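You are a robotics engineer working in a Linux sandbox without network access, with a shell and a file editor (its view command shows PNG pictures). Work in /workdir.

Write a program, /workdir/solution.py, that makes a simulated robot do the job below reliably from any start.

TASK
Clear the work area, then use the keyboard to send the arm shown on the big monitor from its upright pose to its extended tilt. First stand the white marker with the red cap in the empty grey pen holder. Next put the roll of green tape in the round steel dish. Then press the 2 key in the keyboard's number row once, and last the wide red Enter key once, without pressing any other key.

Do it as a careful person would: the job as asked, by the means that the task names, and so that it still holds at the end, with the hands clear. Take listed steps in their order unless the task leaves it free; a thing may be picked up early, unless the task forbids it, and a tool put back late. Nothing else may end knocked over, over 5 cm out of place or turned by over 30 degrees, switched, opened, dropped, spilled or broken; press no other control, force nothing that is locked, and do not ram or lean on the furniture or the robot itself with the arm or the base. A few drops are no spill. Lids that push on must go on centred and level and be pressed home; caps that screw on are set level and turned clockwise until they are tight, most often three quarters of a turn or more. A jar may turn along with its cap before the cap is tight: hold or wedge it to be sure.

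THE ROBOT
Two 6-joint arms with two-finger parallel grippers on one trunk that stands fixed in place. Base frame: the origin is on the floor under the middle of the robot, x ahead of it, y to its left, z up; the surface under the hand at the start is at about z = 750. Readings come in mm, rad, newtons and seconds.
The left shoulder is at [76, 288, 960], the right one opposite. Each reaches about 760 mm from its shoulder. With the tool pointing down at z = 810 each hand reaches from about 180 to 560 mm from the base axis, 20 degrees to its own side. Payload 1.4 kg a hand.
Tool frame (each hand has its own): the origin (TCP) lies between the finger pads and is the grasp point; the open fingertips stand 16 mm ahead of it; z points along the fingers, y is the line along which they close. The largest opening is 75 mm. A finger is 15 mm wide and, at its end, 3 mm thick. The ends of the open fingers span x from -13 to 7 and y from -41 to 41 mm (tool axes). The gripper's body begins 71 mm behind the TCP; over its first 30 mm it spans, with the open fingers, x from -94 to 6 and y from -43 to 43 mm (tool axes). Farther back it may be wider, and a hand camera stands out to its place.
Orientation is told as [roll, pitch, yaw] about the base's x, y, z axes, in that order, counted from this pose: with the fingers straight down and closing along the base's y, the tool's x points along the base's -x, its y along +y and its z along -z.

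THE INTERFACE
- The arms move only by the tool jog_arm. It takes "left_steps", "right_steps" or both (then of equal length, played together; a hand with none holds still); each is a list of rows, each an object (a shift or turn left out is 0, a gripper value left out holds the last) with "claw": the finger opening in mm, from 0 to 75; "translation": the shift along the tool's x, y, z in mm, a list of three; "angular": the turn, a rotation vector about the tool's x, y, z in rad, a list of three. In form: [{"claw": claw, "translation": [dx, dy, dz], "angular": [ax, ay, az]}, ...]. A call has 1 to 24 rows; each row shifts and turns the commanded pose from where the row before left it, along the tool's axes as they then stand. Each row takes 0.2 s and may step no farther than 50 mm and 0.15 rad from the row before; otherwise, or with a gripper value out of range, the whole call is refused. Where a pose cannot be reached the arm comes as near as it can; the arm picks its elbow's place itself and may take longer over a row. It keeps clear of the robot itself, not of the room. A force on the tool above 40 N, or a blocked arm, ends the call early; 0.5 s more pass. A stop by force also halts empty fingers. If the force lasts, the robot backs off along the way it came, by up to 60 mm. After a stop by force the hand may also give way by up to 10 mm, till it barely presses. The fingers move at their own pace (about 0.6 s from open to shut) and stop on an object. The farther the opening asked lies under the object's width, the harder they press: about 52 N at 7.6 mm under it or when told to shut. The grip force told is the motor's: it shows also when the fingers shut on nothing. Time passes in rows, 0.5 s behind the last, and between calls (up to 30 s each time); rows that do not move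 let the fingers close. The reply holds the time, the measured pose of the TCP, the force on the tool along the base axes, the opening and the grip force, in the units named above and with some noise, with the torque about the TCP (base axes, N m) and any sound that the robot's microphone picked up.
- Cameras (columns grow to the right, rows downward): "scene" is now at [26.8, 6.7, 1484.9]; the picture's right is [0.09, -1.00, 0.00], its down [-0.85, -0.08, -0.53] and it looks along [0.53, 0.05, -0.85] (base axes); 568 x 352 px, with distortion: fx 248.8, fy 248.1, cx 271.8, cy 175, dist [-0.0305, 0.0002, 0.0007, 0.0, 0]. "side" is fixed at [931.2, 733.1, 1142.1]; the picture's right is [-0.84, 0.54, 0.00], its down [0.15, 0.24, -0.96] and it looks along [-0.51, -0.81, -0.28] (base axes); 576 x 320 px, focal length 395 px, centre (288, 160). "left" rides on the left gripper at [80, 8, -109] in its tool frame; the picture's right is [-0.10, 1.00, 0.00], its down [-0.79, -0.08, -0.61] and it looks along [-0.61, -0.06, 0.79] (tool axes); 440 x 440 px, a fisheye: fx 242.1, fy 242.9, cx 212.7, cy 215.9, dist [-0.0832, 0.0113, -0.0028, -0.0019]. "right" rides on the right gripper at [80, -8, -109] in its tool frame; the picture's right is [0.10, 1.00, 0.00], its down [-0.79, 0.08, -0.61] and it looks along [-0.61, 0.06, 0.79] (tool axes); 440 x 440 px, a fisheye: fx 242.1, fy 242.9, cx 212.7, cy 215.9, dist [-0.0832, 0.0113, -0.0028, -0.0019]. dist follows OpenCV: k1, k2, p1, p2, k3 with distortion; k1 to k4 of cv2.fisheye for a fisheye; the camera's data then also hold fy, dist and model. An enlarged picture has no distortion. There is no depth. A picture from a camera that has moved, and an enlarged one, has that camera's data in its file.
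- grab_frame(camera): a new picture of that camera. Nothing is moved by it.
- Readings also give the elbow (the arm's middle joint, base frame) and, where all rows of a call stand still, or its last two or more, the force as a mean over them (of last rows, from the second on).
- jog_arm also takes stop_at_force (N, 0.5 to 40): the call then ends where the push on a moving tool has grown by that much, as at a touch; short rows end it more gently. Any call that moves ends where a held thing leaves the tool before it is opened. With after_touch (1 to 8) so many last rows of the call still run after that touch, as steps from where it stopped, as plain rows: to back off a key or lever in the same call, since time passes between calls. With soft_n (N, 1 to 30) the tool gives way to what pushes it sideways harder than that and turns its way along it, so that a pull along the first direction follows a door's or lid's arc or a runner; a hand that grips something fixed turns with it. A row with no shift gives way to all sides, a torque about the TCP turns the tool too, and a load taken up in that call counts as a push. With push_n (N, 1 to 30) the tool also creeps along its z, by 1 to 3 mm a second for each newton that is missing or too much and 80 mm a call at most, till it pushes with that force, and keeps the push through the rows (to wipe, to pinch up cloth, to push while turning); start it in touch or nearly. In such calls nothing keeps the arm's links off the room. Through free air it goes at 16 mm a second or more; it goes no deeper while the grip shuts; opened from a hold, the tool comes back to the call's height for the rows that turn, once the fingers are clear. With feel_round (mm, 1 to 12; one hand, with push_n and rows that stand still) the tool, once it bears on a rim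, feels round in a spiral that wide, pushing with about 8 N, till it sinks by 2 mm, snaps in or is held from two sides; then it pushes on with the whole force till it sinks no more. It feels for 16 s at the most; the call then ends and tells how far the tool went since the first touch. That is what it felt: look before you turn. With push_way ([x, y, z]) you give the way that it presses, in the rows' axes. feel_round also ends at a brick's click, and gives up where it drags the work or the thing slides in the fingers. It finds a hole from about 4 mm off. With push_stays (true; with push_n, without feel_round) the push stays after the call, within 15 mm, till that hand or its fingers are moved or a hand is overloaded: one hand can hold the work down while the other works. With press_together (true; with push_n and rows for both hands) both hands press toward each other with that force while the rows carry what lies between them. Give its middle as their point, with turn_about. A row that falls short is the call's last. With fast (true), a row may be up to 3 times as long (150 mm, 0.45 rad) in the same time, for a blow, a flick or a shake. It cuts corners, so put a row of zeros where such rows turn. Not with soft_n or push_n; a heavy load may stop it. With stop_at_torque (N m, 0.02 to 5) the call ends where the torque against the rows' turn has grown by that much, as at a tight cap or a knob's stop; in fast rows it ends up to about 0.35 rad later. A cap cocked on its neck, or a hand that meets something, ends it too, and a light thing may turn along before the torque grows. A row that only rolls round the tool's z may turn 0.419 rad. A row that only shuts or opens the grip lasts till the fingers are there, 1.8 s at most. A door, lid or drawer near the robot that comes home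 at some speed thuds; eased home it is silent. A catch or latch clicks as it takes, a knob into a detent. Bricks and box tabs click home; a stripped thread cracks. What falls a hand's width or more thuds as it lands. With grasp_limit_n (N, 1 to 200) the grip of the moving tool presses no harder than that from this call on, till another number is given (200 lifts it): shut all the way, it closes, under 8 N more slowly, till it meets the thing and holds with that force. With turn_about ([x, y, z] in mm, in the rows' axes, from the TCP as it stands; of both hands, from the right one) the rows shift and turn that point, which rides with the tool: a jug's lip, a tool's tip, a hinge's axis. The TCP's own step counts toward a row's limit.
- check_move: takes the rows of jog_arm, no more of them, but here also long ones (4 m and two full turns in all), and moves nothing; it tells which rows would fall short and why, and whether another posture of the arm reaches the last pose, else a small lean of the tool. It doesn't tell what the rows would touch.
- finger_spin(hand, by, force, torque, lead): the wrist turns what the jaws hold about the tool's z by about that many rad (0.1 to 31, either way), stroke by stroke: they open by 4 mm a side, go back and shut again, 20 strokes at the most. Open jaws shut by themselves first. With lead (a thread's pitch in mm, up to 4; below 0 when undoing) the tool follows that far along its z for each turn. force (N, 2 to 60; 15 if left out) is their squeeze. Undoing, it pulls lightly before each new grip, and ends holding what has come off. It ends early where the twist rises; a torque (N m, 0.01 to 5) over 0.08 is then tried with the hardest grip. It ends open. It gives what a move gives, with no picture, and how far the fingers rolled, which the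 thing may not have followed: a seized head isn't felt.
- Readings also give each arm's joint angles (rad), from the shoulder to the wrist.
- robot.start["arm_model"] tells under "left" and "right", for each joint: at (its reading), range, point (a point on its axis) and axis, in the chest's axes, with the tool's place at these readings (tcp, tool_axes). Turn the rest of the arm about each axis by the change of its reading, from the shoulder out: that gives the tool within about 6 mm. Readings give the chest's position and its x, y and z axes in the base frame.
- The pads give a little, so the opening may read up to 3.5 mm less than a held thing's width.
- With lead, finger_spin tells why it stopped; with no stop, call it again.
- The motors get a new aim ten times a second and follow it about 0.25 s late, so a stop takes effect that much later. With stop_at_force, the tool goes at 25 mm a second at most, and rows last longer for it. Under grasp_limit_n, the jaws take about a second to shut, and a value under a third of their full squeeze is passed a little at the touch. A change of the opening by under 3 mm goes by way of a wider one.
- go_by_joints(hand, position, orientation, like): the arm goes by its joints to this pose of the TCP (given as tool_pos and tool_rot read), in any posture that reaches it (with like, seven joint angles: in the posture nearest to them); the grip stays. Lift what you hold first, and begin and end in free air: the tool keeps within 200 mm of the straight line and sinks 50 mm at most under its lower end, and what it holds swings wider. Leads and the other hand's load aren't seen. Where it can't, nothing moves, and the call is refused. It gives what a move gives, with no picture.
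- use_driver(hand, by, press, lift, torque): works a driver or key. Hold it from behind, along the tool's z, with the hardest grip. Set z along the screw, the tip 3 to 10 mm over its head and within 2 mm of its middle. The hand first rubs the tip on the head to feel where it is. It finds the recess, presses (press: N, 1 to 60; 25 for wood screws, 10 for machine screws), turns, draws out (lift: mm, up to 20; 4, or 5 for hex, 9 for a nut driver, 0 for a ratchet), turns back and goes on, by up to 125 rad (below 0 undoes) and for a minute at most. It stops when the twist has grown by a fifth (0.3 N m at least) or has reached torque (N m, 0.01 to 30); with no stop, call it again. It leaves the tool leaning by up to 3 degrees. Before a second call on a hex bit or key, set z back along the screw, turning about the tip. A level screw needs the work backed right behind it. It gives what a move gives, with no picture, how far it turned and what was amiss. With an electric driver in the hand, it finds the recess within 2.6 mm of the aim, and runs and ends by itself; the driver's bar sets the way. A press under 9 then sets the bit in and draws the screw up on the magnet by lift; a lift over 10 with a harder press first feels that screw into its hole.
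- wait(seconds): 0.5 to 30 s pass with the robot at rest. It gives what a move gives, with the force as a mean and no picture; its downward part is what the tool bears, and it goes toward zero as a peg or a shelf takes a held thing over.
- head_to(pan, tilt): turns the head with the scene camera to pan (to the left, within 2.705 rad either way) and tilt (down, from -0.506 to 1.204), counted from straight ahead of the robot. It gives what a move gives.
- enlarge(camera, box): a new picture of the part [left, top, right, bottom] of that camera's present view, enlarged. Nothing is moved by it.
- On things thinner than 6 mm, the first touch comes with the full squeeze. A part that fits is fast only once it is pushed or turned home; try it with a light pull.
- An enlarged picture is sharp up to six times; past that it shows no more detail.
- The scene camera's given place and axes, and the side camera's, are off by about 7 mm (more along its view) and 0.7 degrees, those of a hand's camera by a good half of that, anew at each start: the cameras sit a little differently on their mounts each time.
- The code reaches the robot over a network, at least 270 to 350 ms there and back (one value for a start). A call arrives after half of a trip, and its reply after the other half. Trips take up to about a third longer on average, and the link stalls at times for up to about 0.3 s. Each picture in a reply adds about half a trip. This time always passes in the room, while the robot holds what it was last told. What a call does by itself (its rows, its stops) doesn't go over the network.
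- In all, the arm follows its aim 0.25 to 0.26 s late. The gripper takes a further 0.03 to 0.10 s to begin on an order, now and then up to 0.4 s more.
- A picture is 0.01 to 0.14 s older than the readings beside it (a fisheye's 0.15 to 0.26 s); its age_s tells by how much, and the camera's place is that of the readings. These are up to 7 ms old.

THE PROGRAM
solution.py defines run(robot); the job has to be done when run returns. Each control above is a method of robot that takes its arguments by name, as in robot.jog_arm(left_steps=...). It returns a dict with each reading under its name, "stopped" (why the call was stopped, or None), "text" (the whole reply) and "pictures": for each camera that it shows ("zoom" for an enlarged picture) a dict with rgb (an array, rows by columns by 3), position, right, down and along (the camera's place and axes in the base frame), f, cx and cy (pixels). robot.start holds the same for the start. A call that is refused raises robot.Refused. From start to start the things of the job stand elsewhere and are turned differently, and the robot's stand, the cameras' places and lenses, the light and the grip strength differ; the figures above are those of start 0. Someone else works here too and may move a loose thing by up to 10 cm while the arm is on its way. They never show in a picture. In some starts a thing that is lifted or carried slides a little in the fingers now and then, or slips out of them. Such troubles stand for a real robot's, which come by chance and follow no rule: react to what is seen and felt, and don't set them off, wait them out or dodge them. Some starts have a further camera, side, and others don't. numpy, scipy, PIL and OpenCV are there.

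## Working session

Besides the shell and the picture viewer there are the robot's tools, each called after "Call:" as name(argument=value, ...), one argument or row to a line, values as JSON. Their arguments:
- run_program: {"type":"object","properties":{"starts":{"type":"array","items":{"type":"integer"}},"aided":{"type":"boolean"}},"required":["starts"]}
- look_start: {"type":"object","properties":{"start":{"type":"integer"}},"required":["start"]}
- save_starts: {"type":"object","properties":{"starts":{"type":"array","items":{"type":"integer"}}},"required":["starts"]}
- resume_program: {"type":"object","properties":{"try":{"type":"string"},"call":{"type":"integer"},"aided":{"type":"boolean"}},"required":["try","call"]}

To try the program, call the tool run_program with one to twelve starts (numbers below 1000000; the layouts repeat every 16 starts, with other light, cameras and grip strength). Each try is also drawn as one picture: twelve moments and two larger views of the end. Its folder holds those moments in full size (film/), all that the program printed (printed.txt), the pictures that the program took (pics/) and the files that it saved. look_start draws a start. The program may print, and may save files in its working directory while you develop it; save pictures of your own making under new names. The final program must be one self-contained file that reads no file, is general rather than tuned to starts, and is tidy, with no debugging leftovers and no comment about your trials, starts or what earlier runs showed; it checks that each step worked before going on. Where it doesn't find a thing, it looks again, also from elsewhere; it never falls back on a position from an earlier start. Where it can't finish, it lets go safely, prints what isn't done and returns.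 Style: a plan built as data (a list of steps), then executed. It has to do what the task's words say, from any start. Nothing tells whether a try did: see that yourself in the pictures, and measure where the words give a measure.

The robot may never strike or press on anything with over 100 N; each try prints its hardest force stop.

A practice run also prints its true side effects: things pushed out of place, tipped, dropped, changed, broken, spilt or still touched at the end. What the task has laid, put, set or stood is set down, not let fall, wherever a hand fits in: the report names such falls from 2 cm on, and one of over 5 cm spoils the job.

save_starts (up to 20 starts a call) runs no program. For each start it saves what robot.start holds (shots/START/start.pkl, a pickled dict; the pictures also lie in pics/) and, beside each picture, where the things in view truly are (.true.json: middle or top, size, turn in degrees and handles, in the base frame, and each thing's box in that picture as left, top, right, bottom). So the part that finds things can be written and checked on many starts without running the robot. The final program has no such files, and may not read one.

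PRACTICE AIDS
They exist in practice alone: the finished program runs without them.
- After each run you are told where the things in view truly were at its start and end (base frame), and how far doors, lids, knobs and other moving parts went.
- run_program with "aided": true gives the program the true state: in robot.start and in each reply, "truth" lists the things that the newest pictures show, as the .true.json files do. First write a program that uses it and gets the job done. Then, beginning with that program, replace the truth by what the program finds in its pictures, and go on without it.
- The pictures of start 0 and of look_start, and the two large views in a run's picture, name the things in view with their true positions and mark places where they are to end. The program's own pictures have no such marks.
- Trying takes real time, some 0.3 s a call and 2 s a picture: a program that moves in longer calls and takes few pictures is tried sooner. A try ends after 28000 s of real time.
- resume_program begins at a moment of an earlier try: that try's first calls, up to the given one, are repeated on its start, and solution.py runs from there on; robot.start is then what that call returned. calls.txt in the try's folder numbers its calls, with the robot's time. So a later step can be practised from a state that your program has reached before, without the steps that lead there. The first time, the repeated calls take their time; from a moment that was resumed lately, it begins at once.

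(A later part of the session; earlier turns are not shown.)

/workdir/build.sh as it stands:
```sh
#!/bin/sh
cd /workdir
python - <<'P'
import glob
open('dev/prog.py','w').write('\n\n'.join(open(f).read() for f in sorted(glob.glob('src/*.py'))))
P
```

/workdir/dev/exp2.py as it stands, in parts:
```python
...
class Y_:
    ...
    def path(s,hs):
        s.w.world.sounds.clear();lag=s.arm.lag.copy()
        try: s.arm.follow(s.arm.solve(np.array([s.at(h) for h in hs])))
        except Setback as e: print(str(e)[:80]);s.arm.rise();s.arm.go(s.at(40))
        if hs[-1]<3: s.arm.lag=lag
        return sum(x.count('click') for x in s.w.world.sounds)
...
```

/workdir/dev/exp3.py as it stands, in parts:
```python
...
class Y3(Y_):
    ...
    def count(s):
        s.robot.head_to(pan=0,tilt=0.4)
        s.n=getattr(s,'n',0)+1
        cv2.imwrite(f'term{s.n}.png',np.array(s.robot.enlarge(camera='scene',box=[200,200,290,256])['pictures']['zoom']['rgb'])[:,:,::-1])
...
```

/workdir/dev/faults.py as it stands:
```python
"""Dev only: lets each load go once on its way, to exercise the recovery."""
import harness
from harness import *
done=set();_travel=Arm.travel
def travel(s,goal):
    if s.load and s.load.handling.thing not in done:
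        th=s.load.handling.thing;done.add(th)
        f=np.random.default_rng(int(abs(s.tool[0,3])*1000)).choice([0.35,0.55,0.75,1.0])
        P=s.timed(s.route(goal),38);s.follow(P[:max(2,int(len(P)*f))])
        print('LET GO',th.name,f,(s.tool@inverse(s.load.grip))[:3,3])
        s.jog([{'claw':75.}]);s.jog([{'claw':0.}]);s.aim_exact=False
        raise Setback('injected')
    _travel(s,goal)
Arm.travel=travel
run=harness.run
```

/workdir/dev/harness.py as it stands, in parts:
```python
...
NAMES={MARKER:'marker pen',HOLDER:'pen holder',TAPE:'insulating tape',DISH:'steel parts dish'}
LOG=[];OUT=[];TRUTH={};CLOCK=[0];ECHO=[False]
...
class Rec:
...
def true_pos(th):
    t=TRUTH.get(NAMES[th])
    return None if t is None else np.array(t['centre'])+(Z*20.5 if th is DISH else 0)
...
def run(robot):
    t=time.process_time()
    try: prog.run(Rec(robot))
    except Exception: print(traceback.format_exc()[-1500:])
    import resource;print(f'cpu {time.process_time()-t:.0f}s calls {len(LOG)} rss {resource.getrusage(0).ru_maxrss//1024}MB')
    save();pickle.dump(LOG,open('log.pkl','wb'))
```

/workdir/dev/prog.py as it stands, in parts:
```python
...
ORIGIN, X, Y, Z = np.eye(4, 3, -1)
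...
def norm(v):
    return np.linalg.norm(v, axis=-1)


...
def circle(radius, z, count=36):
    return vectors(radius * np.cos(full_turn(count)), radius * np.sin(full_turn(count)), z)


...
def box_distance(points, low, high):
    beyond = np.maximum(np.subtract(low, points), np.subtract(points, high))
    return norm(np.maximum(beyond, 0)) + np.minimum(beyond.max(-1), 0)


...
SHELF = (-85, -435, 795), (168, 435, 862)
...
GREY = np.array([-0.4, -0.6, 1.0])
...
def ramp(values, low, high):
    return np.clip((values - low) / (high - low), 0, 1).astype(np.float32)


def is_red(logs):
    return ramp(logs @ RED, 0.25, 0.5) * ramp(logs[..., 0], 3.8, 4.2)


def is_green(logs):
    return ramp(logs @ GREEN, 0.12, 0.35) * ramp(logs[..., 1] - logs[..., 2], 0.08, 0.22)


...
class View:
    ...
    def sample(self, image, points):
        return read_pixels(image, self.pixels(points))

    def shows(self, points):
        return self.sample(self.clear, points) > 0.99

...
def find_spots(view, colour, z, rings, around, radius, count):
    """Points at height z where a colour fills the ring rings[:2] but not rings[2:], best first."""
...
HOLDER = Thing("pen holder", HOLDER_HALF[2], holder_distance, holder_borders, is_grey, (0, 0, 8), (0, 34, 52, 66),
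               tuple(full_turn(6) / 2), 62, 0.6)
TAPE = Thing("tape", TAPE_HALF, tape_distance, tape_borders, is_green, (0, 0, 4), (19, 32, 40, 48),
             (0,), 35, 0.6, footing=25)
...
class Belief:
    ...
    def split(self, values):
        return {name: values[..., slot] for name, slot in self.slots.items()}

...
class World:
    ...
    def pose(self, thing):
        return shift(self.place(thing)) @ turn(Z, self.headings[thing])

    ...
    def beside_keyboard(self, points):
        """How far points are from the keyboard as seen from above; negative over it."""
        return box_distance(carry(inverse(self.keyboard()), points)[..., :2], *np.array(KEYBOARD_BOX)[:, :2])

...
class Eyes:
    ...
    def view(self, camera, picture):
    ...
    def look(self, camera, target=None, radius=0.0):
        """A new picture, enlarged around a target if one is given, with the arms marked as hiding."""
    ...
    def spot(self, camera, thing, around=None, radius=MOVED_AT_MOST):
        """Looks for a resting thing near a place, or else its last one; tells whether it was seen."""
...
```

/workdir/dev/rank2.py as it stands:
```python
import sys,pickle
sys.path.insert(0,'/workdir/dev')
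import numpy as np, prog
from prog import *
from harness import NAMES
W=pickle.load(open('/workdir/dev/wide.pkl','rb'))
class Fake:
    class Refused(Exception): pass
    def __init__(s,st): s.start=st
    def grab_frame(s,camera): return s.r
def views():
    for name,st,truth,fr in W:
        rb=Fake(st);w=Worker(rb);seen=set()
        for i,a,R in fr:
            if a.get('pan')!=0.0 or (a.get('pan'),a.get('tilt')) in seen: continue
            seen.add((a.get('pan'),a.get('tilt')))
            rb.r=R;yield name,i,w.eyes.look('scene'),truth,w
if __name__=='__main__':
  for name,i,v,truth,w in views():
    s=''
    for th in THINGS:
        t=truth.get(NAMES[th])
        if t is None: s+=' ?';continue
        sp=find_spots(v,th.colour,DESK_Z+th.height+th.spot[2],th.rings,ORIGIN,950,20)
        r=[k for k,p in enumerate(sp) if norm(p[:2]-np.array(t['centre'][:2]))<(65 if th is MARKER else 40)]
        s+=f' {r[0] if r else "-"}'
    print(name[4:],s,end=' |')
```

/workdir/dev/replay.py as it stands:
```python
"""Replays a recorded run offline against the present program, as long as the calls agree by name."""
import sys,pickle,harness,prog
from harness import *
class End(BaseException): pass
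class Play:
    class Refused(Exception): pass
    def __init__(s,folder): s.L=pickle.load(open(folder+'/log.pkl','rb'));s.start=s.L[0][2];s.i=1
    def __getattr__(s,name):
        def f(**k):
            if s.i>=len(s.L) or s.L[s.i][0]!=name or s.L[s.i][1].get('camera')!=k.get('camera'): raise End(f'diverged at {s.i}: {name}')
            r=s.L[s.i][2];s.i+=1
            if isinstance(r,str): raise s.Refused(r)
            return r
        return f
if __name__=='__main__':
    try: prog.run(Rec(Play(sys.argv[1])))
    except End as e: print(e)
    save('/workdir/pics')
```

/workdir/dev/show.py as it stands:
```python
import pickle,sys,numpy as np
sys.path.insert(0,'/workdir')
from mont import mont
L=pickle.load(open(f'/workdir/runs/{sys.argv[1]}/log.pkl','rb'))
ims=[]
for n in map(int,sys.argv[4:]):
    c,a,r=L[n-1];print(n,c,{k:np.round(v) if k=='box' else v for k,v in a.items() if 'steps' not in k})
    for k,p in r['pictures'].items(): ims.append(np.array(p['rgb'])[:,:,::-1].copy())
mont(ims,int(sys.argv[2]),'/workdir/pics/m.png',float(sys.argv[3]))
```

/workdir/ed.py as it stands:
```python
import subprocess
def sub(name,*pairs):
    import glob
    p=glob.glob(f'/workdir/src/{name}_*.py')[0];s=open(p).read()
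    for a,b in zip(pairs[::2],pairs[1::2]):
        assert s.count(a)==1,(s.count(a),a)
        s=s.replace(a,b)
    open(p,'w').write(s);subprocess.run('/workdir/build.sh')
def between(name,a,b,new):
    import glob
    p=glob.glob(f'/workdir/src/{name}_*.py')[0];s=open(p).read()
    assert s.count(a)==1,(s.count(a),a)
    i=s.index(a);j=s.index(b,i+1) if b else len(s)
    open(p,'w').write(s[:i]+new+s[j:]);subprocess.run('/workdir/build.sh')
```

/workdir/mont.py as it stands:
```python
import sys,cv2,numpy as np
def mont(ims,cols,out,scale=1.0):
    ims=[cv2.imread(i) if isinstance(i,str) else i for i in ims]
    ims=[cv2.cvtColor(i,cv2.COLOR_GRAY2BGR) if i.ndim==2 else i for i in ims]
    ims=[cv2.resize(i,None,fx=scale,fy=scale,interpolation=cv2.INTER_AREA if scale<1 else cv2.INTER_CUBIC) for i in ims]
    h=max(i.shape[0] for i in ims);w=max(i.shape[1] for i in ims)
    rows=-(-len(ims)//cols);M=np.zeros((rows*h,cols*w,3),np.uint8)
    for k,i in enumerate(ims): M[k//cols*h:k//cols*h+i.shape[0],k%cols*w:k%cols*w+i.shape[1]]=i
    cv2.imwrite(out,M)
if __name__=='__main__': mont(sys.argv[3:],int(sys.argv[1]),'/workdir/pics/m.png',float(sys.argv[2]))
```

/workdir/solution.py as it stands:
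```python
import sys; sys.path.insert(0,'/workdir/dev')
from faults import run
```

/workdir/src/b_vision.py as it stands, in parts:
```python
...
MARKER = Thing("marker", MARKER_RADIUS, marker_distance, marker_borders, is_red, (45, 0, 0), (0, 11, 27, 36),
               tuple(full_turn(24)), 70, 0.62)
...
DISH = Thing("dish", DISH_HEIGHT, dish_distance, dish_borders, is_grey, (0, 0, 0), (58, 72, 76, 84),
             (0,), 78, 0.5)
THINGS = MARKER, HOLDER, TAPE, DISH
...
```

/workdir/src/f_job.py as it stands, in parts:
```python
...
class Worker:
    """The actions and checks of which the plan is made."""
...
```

View /workdir/pics/m.png

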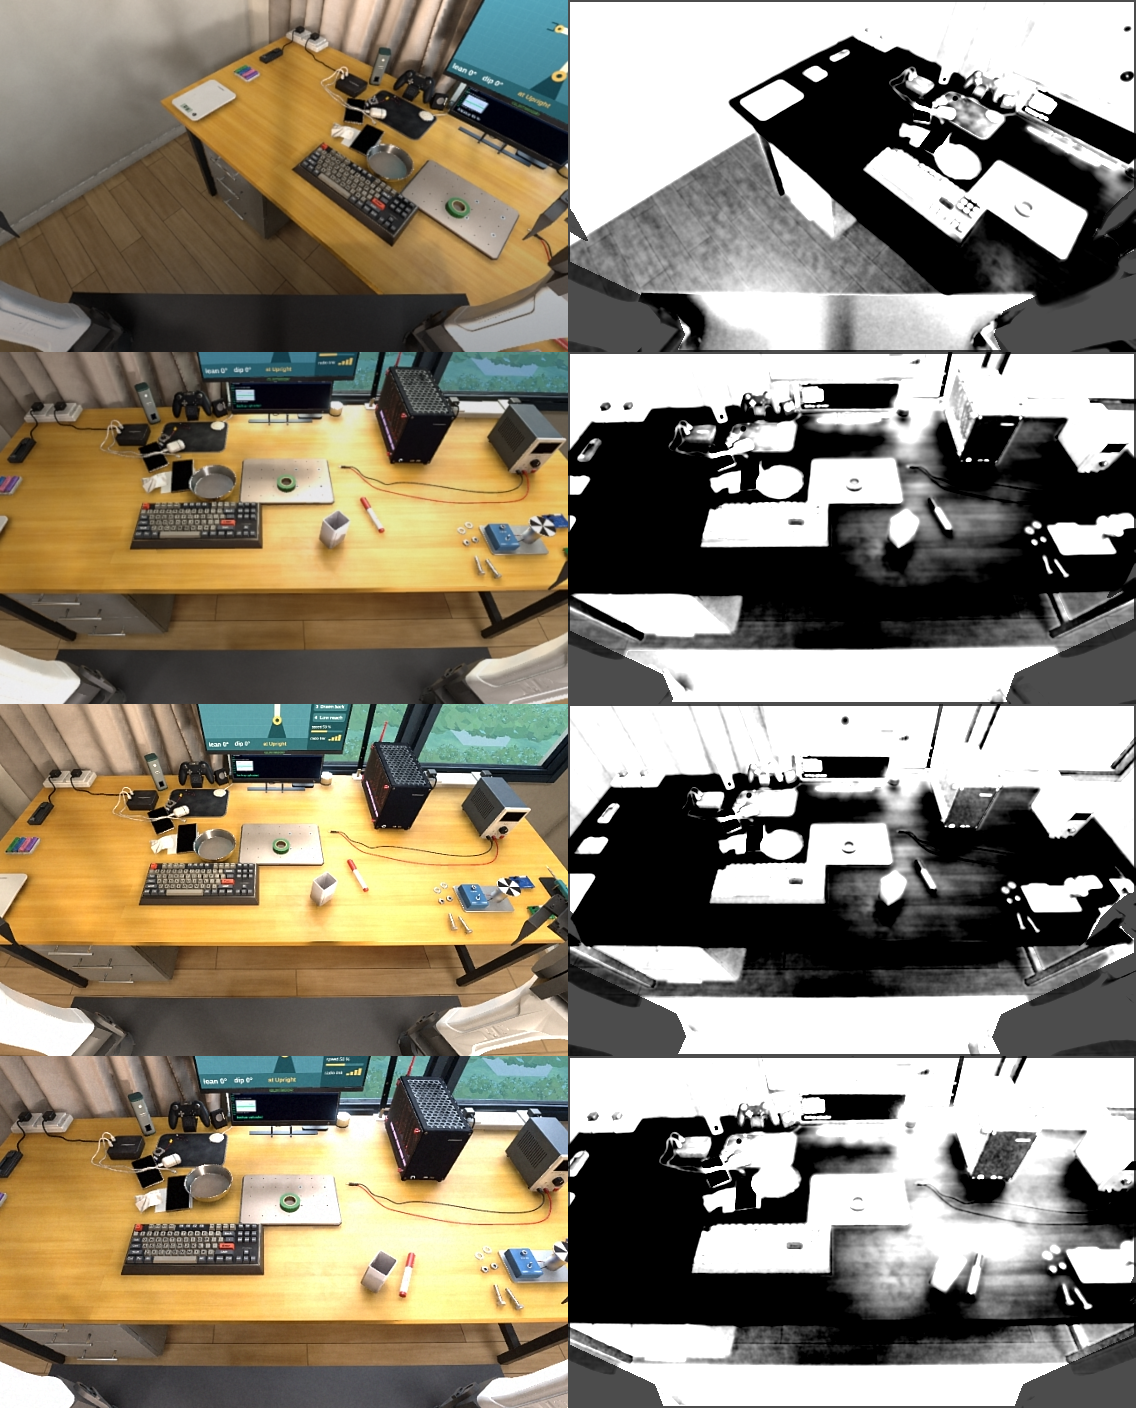

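```bash
cd /workdir && ls shots | tr '\n' ' '; ls shots/$(ls shots | head -1) shots/$(ls shots | head -1)/pics; cat > dev/rank4.py <<'P'
from rank2 import *
import glob,json
def shots():
    for d in sorted(glob.glob('/workdir/shots/*'),key=lambda d:int(d.split('/')[-1])):
        st=pickle.load(open(d+'/start.pkl','rb'));rb=Fake(st);rb.r=st;w=Worker(rb)
        T=json.load(open(glob.glob(d+'/pics/*scene.true.json')[0]))
        T=T if isinstance(T,list) else T['things']
        yield 'shot'+d.split('/')[-1],0,w.eyes.look('scene'),{t['name']:t for t in T},w
def allviews():
    yield from views(); yield from shots()
if __name__=='__main__':
  R=[]
  for name,i,v,truth,w in allviews():
    t=truth.get(NAMES[HOLDER])
    if not t: continue
    c=np.array(t['centre'])+8*Z
    a=c+np.vstack([circle(r,0) for r in (8,16,24)]);b=c+np.vstack([circle(r,0) for r in (54,60,66)])
    if not v.shows(a).all(): continue
    g=(v.logs@GREY).astype(np.float32)
    R.append((round(float(np.median(v.sample(g,b))),2),round(float(np.median(v.sample(g,a))),2),name[4:]))
  R.sort();print(len(R));print(R[-14:]);print(sorted(R,key=lambda r:r[1])[:8])
P
cd dev && python rank4.py
```

```text
0 1 10 11 12 13 14 15 16 17 18 19 2 3 4 5 6 7 8 9 shots/0:
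pics
start.pkl

shots/0/pics:
000_left.json
000_left.png
000_left.true.json
000_right.json
000_right.png
000_right.true.json
000_scene.json
000_scene.png
000_scene.true.json
000_side.json
000_side.png
000_side.true.json
66
[(-0.52, -0.0, '4'), (-0.51, -0.15, 'start21'), (-0.5, -0.02, '18'), (-0.49, 0.08, 'start40'), (-0.48, 0.01, '1'), (-0.47, -0.08, 'start3'), (-0.46, 0.01, 'start28'), (-0.45, -0.02, 'start2'), (-0.45, 0.0, 'start1'), (-0.43, -0.01, '2'), (-0.42, -0.09, 'start16'), (-0.41, -0.09, '16'), (-0.4, -0.07, 'start48'), (-0.34, -0.07, 'start43')]
[(-0.51, -0.15, 'start21'), (-0.66, -0.12, 'start32'), (-0.63, -0.12, 'start31'), (-0.52, -0.11, 'start38'), (-0.56, -0.1, 'start6'), (-0.75, -0.09, 'start30'), (-0.42, -0.09, 'start16'), (-0.41, -0.09, '16')]
```

```bash
cd /workdir && cat > dev/rank5.py <<'P'
from rank4 import *
V=list(allviews())
def mk(lo,hi): return lambda logs: ramp(logs @ GREY, lo, hi) * ramp(logs.mean(-1), 3.4, 3.9)
for cast in (0,0.1,-0.1):
 for lo,hi in ((-.55,-.25),(-.5,-.15),(-.45,-.15),(-.5,-.05),(-.4,-.1),(-.35,-.15)):
  for th in (HOLDER,DISH):
    R=[]
    for name,i,v,truth,w in V:
        t=truth.get(NAMES[th])
        if not t: continue
        c=np.array(t['centre'])
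        if not v.shows(c+circle(th.size*.6,0)).all(): continue
        f=mk(lo-cast,hi-cast)
        sp=find_spots(v,f,DESK_Z+th.height+th.spot[2],th.rings,ORIGIN,950,30)
        sp=[p for p in sp if p[0]>SHELF[1][0]]
        r=[k for k,p in enumerate(sp) if norm(p[:2]-c[:2])<40]
        R.append(r[0] if r else 99)
    print(f'{cast} {lo} {hi}' if th is HOLDER else '',th.name,len(R),sorted(R)[-7:],end='\n' if th is DISH else ' ')
P
cd dev && time python rank5.py
```

```text
0 -0.55 -0.25 pen holder 66 [2, 2, 2, 4, 4, 5, 99]  dish 63 [0, 0, 0, 0, 0, 0, 0]
0 -0.5 -0.15 pen holder 66 [2, 2, 2, 2, 2, 2, 99]  dish 63 [0, 0, 0, 0, 0, 0, 0]
0 -0.45 -0.15 pen holder 66 [2, 2, 2, 2, 2, 2, 6]  dish 63 [0, 0, 0, 0, 0, 0, 0]
0 -0.5 -0.05 pen holder 66 [1, 1, 1, 2, 2, 2, 6]  dish 63 [0, 0, 0, 0, 0, 0, 0]
0 -0.4 -0.1 pen holder 66 [1, 1, 2, 2, 2, 2, 3]  dish 63 [0, 0, 0, 0, 0, 0, 0]
0 -0.35 -0.15 pen holder 66 [1, 2, 2, 2, 2, 3, 4]  dish 63 [0, 0, 0, 0, 0, 0, 0]
0.1 -0.55 -0.25 pen holder 66 [20, 23, 24, 99, 99, 99, 99]  dish 63 [0, 0, 0, 0, 0, 0, 0]
0.1 -0.5 -0.15 pen holder 66 [3, 5, 5, 10, 10, 12, 99]  dish 63 [0, 0, 0, 0, 0, 0, 0]
0.1 -0.45 -0.15 pen holder 66 [2, 2, 2, 4, 4, 5, 99]  dish 63 [0, 0, 0, 0, 0, 0, 0]
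0.1 -0.5 -0.05 pen holder 66 [3, 3, 3, 3, 4, 5, 99]  dish 63 [0, 0, 0, 0, 0, 0, 0]
0.1 -0.4 -0.1 pen holder 66 [2, 2, 2, 2, 2, 2, 99]  dish 63 [0, 0, 0, 0, 0, 0, 0]
0.1 -0.35 -0.15 pen holder 66 [2, 2, 2, 2, 2, 2, 99]  dish 63 [0, 0, 0, 0, 0, 0, 0]
-0.1 -0.55 -0.25 pen holder 66 [2, 2, 2, 2, 2, 2, 6]  dish 63 [0, 0, 0, 0, 0, 0, 0]
-0.1 -0.5 -0.15 pen holder 66 [1, 1, 1, 2, 2, 2, 3]  dish 63 [0, 0, 0, 0, 0, 0, 0]
-0.1 -0.45 -0.15 pen holder 66 [1, 1, 1, 1, 2, 2, 3]  dish 63 [0, 0, 0, 0, 0, 0, 0]
-0.1 -0.5 -0.05 pen holder 66 [3, 3, 3, 3, 3, 3, 5]  dish 63 [0, 0, 0, 0, 0, 0, 0]
-0.1 -0.4 -0.1 pen holder 66 [1, 1, 1, 2, 2, 2, 4]  dish 63 [0, 0, 0, 0, 1, 1, 2]
-0.1 -0.35 -0.15 pen holder 66 [1, 1, 1, 1, 1, 1, 5]  dish 63 [0, 0, 1, 1, 1, 2, 5]
real	2m20.635s
user	2m9.175s
sys	0m14.422s
```

```bash
cd /workdir && cp src/b_vision.py /tmp/b_vision_before.py && python - <<'P'
from ed import sub
sub('b', '''    chart = view.sample(colour(view.logs) * view.clear, plane)
''','''    charts = view.sample(np.dstack([colour(view.logs + cast * Z) * view.clear for cast in BLUE_CASTS]), plane)
''','''    score = cv2.filter2D(chart, -1, inner / inner.sum() - outer / outer.sum())
''','''    score = cv2.filter2D(charts, -1, inner / inner.sum() - outer / outer.sum()).max(-1)
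''','''DARK = np.array([-0.4, -0.4, -0.4])
''','''DARK = np.array([-0.4, -0.4, -0.4])
BLUE_CASTS = (0.0, -0.15, -0.3)  # under which a colour is sought, since glare pales the desk
''')
P
cat > dev/rank6.py <<'P'
from rank4 import *
V=list(allviews())
for casts in ((0,),(0,-.15,-.3),(-.1,-.3),(0,-.2,-.4)):
 prog.BLUE_CASTS=casts
 for cast in (0,0.1,-0.1):
  print(casts,cast,end=': ')
  for th in THINGS:
    R=[]
    for name,i,v,truth,w in V:
        t=truth.get(NAMES[th])
        if not t: continue
        c=np.array(t['centre'])
        if not v.shows(c+circle(th.size*.8,0)).all(): continue
        f=lambda l: th.colour(l+cast*Z)
        sp=find_spots(v,f,DESK_Z+th.height+th.spot[2],th.rings,ORIGIN,950,30)
        sp=[p for p in sp if p[0]>SHELF[1][0]]
        r=[k for k,p in enumerate(sp) if norm(p[:2]-c[:2])<(65 if th is MARKER else 40)]
        R.append(r[0] if r else 99)
    print(th.name[:4],len(R),sorted(R)[-5:],end='\n' if th is DISH else ' ',flush=True)
P
cd dev && time python rank6.py
```

```text
(0,) 0: Traceback (most recent call last):
  File "/workdir/dev/rank6.py", line 15, in <module>
    sp=find_spots(v,f,DESK_Z+th.height+th.spot[2],th.rings,ORIGIN,950,30)
  File "/workdir/dev/prog.py", line 312, in find_spots
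    score[np.hypot(steps[:, None], steps) > radius] = 0
    ~~~~~^^^^^^^^^^^^^^^^^^^^^^^^^^^^^^^^^^^^^^^^^^
IndexError: too many indices for array: array is 1-dimensional, but 2 were indexed

real	0m4.132s
user	0m3.925s
sys	0m0.596s
```

```bash
cd /workdir/dev && sed -i 's/for casts in .*/for casts in [eval(sys.argv[1])]:/' rank6.py && nproc && for c in "(0,0)" "(0,-.15,-.3)" "(0,-.2,-.4)"; do OMP_NUM_THREADS=1 python rank6.py "$c" > /tmp/r_$(echo $c | tr -dc 0-9).txt & done; wait; cat /tmp/r_*.txt
```

```text
2
(0, 0) 0: mark 62 [2, 3, 4, 4, 99] pen  65 [2, 4, 4, 5, 99] tape 73 [0, 0, 1, 1, 99] dish 63 [0, 0, 0, 0, 0]
(0, 0) 0.1: mark 62 [2, 3, 4, 4, 99] pen  65 [24, 99, 99, 99, 99] tape 73 [0, 0, 0, 1, 1] dish 63 [0, 0, 0, 0, 0]
(0, 0) -0.1: mark 62 [4, 4, 99, 99, 99] pen  65 [2, 2, 2, 2, 6] tape 73 [0, 0, 1, 1, 99] dish 63 [0, 0, 0, 0, 0]
(0, -0.15, -0.3) 0: mark 62 [2, 3, 4, 4, 99] pen  65 [2, 2, 3, 3, 3] tape 73 [0, 0, 1, 1, 99] dish 63 [0, 0, 0, 0, 0]
(0, -0.15, -0.3) 0.1: mark 62 [2, 3, 4, 4, 99] pen  65 [2, 2, 2, 2, 4] tape 73 [0, 0, 1, 1, 1] dish 63 [0, 0, 0, 0, 0]
(0, -0.15, -0.3) -0.1: mark 62 [4, 4, 99, 99, 99] pen  65 [2, 3, 3, 3, 3] tape 73 [1, 1, 1, 1, 99] dish 63 [0, 0, 0, 0, 0]
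(0, -0.2, -0.4) 0: mark 62 [2, 3, 4, 4, 99] pen  65 [2, 2, 3, 3, 3] tape 73 [1, 1, 1, 1, 99] dish 63 [0, 0, 0, 0, 0]
(0, -0.2, -0.4) 0.1: mark 62 [2, 3, 4, 4, 99] pen  65 [2, 2, 3, 4, 10] tape 73 [0, 0, 1, 1, 1] dish 63 [0, 0, 0, 0, 0]
(0, -0.2, -0.4) -0.1: mark 62 [4, 4, 99, 99, 99] pen  65 [3, 3, 3, 3, 7] tape 73 [1, 1, 1, 2, 99] dish 63 [0, 0, 0, 0, 0]
```

```bash
cd /workdir && cat > dev/rank3.py <<'P'
from rank2 import *
sys.path.insert(0,'/workdir')
from mont import mont
ims=[]
for name,i,v,truth,w in views():
    if name[4:] in sys.argv[1:]:
        print(name,i,[(k,truth[k]['centre']) for k in (NAMES[MARKER],NAMES[TAPE])])
        ims+= [v.rgb.astype(np.uint8)[:,:,::-1].copy(), (np.dstack([0*v.clear,is_green(v.logs),is_red(v.logs)])*255).astype(np.uint8)]
mont(ims,2,'/workdir/pics/m.png',1.0)
P
cd dev && python rank3.py start32 start16 start30; cd ..; for r in runs/*start32 runs/*start16; do grep -E "spot scene (marker|tape)" $r/diag.txt | head -8 | cut -c1-140; done
```

```text
007_start16 8 [('marker pen', [580.0, -308.0, 759.0]), ('insulating tape', [696.0, -47.0, 775.0])]
010_start32 8 [('marker pen', [580.0, -308.0, 759.0]), ('insulating tape', [696.0, -47.0, 775.0])]
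011_start30 6 [('marker pen', [394.0, -325.0, 759.0]), ('insulating tape', [646.0, -47.0, 775.0])]
[13 16s] spot scene marker [ 634.  -287.   758.7] 50 -> True s match 0.90 sup 102 at [ 585.8 -300.1  758.7] h 15 ERR [ 5.8  7.9 -0.3]
[19 20s] spot scene tape [712.  -41.  759.5] 50 -> True s match 0.96 sup 93 at [702.2 -39.1 773.5] h -0 ERR [ 6.2  7.9 -1.5]
[66 105s] spot scene marker -> True s match 0.94 sup 112 at [ 580.4 -302.   758.7] h 15 ERR [ 0.4  6.  -0.3]
[113 178s] spot scene tape -> True s match 0.96 sup 92 at [701.2 -42.5 770.7] h -0 ERR [ 5.2  4.5 -4.3]
[13 17s] spot scene marker [622.  397.  758.7] 50 -> False s match 0.29 sup -55
[14 17s] spot scene marker [ 631.  -293.   758.7] 50 -> True s match 0.93 sup 109 at [ 587.9 -305.2  758.7] h 15 ERR [ 7.9  2.8 -0.3]
[27 30s] spot scene tape [718.  -47.  759.5] 50 -> True s match 0.97 sup 93 at [705.7 -44.5 773.9] h -0 ERR [ 9.7  2.5 -1.1]
[78 117s] spot scene marker -> True s match 0.96 sup 118 at [ 585.7 -303.8  758.7] h 15 ERR [ 5.7  4.2 -0.3]
[120 189s] spot scene tape -> True s match 0.97 sup 94 at [700.9 -44.7 771.5] h 4 ERR [ 4.9  2.3 -3.5]
```

View /workdir/pics/m.png

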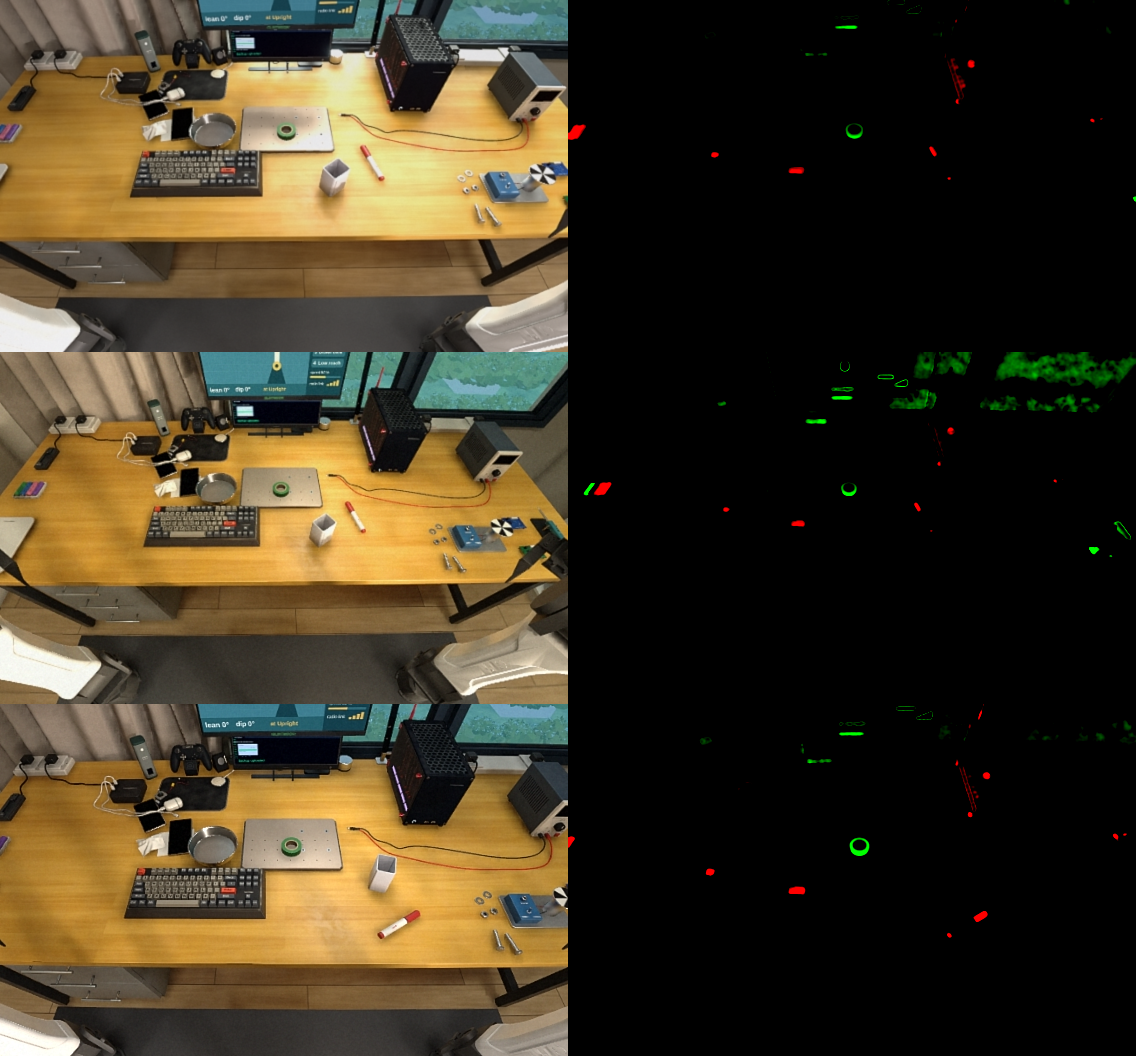

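```bash
cd /workdir && cat > dev/cmpcast.py <<'P'
import sys
from replay import *
old=prog.find_resting
stats=[]
def both(view,thing,around,radius):
    prog.BLUE_CASTS=(0,-.15,-.3);n=old(view,thing,around,radius)
    prog.BLUE_CASTS=(0,0);o=old(view,thing,around,radius)
    if o is None and n is None: stats.append('nn')
    elif o is None or n is None:
        t=harness.true_pos(thing);p=(n if o is None else o)[:3,3]
        stats.append('x');print(' ',len(LOG),view.camera,thing.name,'new only' if o is None else 'OLD ONLY',p-t if t is not None else p)
    else:
        d=norm((n-o)[:3,3]);stats.append('same')
        if d>3: t=harness.true_pos(thing);print(' ',len(LOG),view.camera,thing.name,'differs',o[:3,3]-t,n[:3,3]-t)
    return o
prog.find_resting=both;prog.BLUE_CASTS=(0,0);prog.print=lambda *a:None
try: prog.run(Rec(Play(sys.argv[1])))
except End as e: print(' ',e)
print(sys.argv[1][-11:],{k:stats.count(k) for k in set(stats)})
P
cd dev && ls -d ../runs/034_* | OMP_NUM_THREADS=1 xargs -P2 -n1 python cmpcast.py 2>&1 | tail -40
```

```text
034_start39 {'nn': 2, 'same': 24}
034_start40 {'same': 26, 'nn': 1}
034_start41 {'same': 25, 'nn': 3}
  189 left dish OLD ONLY [-6.   5.5  2.6]
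034_start43 {'x': 1, 'same': 23, 'nn': 22}
034_start44 {'same': 26}
034_start45 {'same': 24, 'nn': 2}
```

```bash
cd /workdir && grep "^\[189" runs/034_start43/diag.txt | cut -c1-150; cd dev && ls -d ../runs/035_* ../runs/033_* | OMP_NUM_THREADS=1 xargs -P2 -n1 python cmpcast.py 2>&1 | tail -40; cd ..; python dev/show.py 034_start43 1 1.0 189
```

```text
[189 292s] spot left dish -> True l match 0.50 sup 0 at [722.7 207.6 791.8] h -0 ERR [-4.3 -0.4  0.3]
033_start36 {'nn': 1, 'same': 27}
033_start35 {'same': 26}
  192 left dish new only [-10.6   2.5   1.4]
  diverged at 235: wait
033_start39 {'x': 1, 'nn': 3, 'same': 31}
033_start37 {'same': 25, 'nn': 4}
033_start48 {'same': 27, 'nn': 17}
033_start50 {'nn': 3, 'same': 24}
  diverged at 88: enlarge
035_start47 {'same': 10}
  106 scene pen holder differs [-3.5  5.7  3.2] [-1.6  4.6  0.6]
  diverged at 191: enlarge
035_start46 {'same': 27, 'nn': 4}
  diverged at 93: enlarge
035_start49 {'nn': 1, 'same': 10}
  17 scene pen holder differs [-6.5  5.1  6.5] [-4.2  3.8  3.7]
  diverged at 96: enlarge
035_start54 {'nn': 1, 'same': 10}
189 grab_frame {'camera': 'left'}
```

View /workdir/pics/m.png

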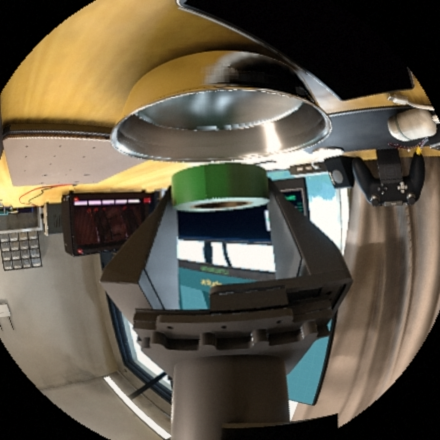

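```bash
cd /workdir && python - <<'P'
from ed import sub
sub('c', '''    def note_thing(self''','''    def has_room_at(self, point):
        """Whether a loose thing could rest at a point: neither on the keyboard nor where the robot stands."""
        return self.beside_keyboard(point) > 0 and box_distance(point[:2], *np.array(SHELF)[:, :2]) > 0

    def note_thing(self''')
sub('e','''if pose is None or self.world.beside_keyboard(pose[:3, 3]) < 0:''','''if pose is None or not self.world.has_room_at(pose[:3, 3]):''',
'''thing.rings, ORIGIN, 950, 6)
            if any(self.spot("scene", thing, np.append(spot[:2], z), 50)
                   for spot in spots if self.world.beside_keyboard(spot) > 0):
''','''thing.rings, ORIGIN, 950, 20)
            places = [np.append(spot[:2], z) for spot in spots if self.world.has_room_at(spot)]
            if any(self.spot("scene", thing, place, 50) for place in places[:6]):
''')
P
awk 'length>120' dev/prog.py; cp dev/prog.py solution.py; python -c "import solution; print([s.goal for s in solution.PLAN])"
```

```text
['find the things and calibrate the arms', 'stand the marker in the pen holder', 'put the tape in the dish', 'press the 2 key', 'press the Enter key']
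```

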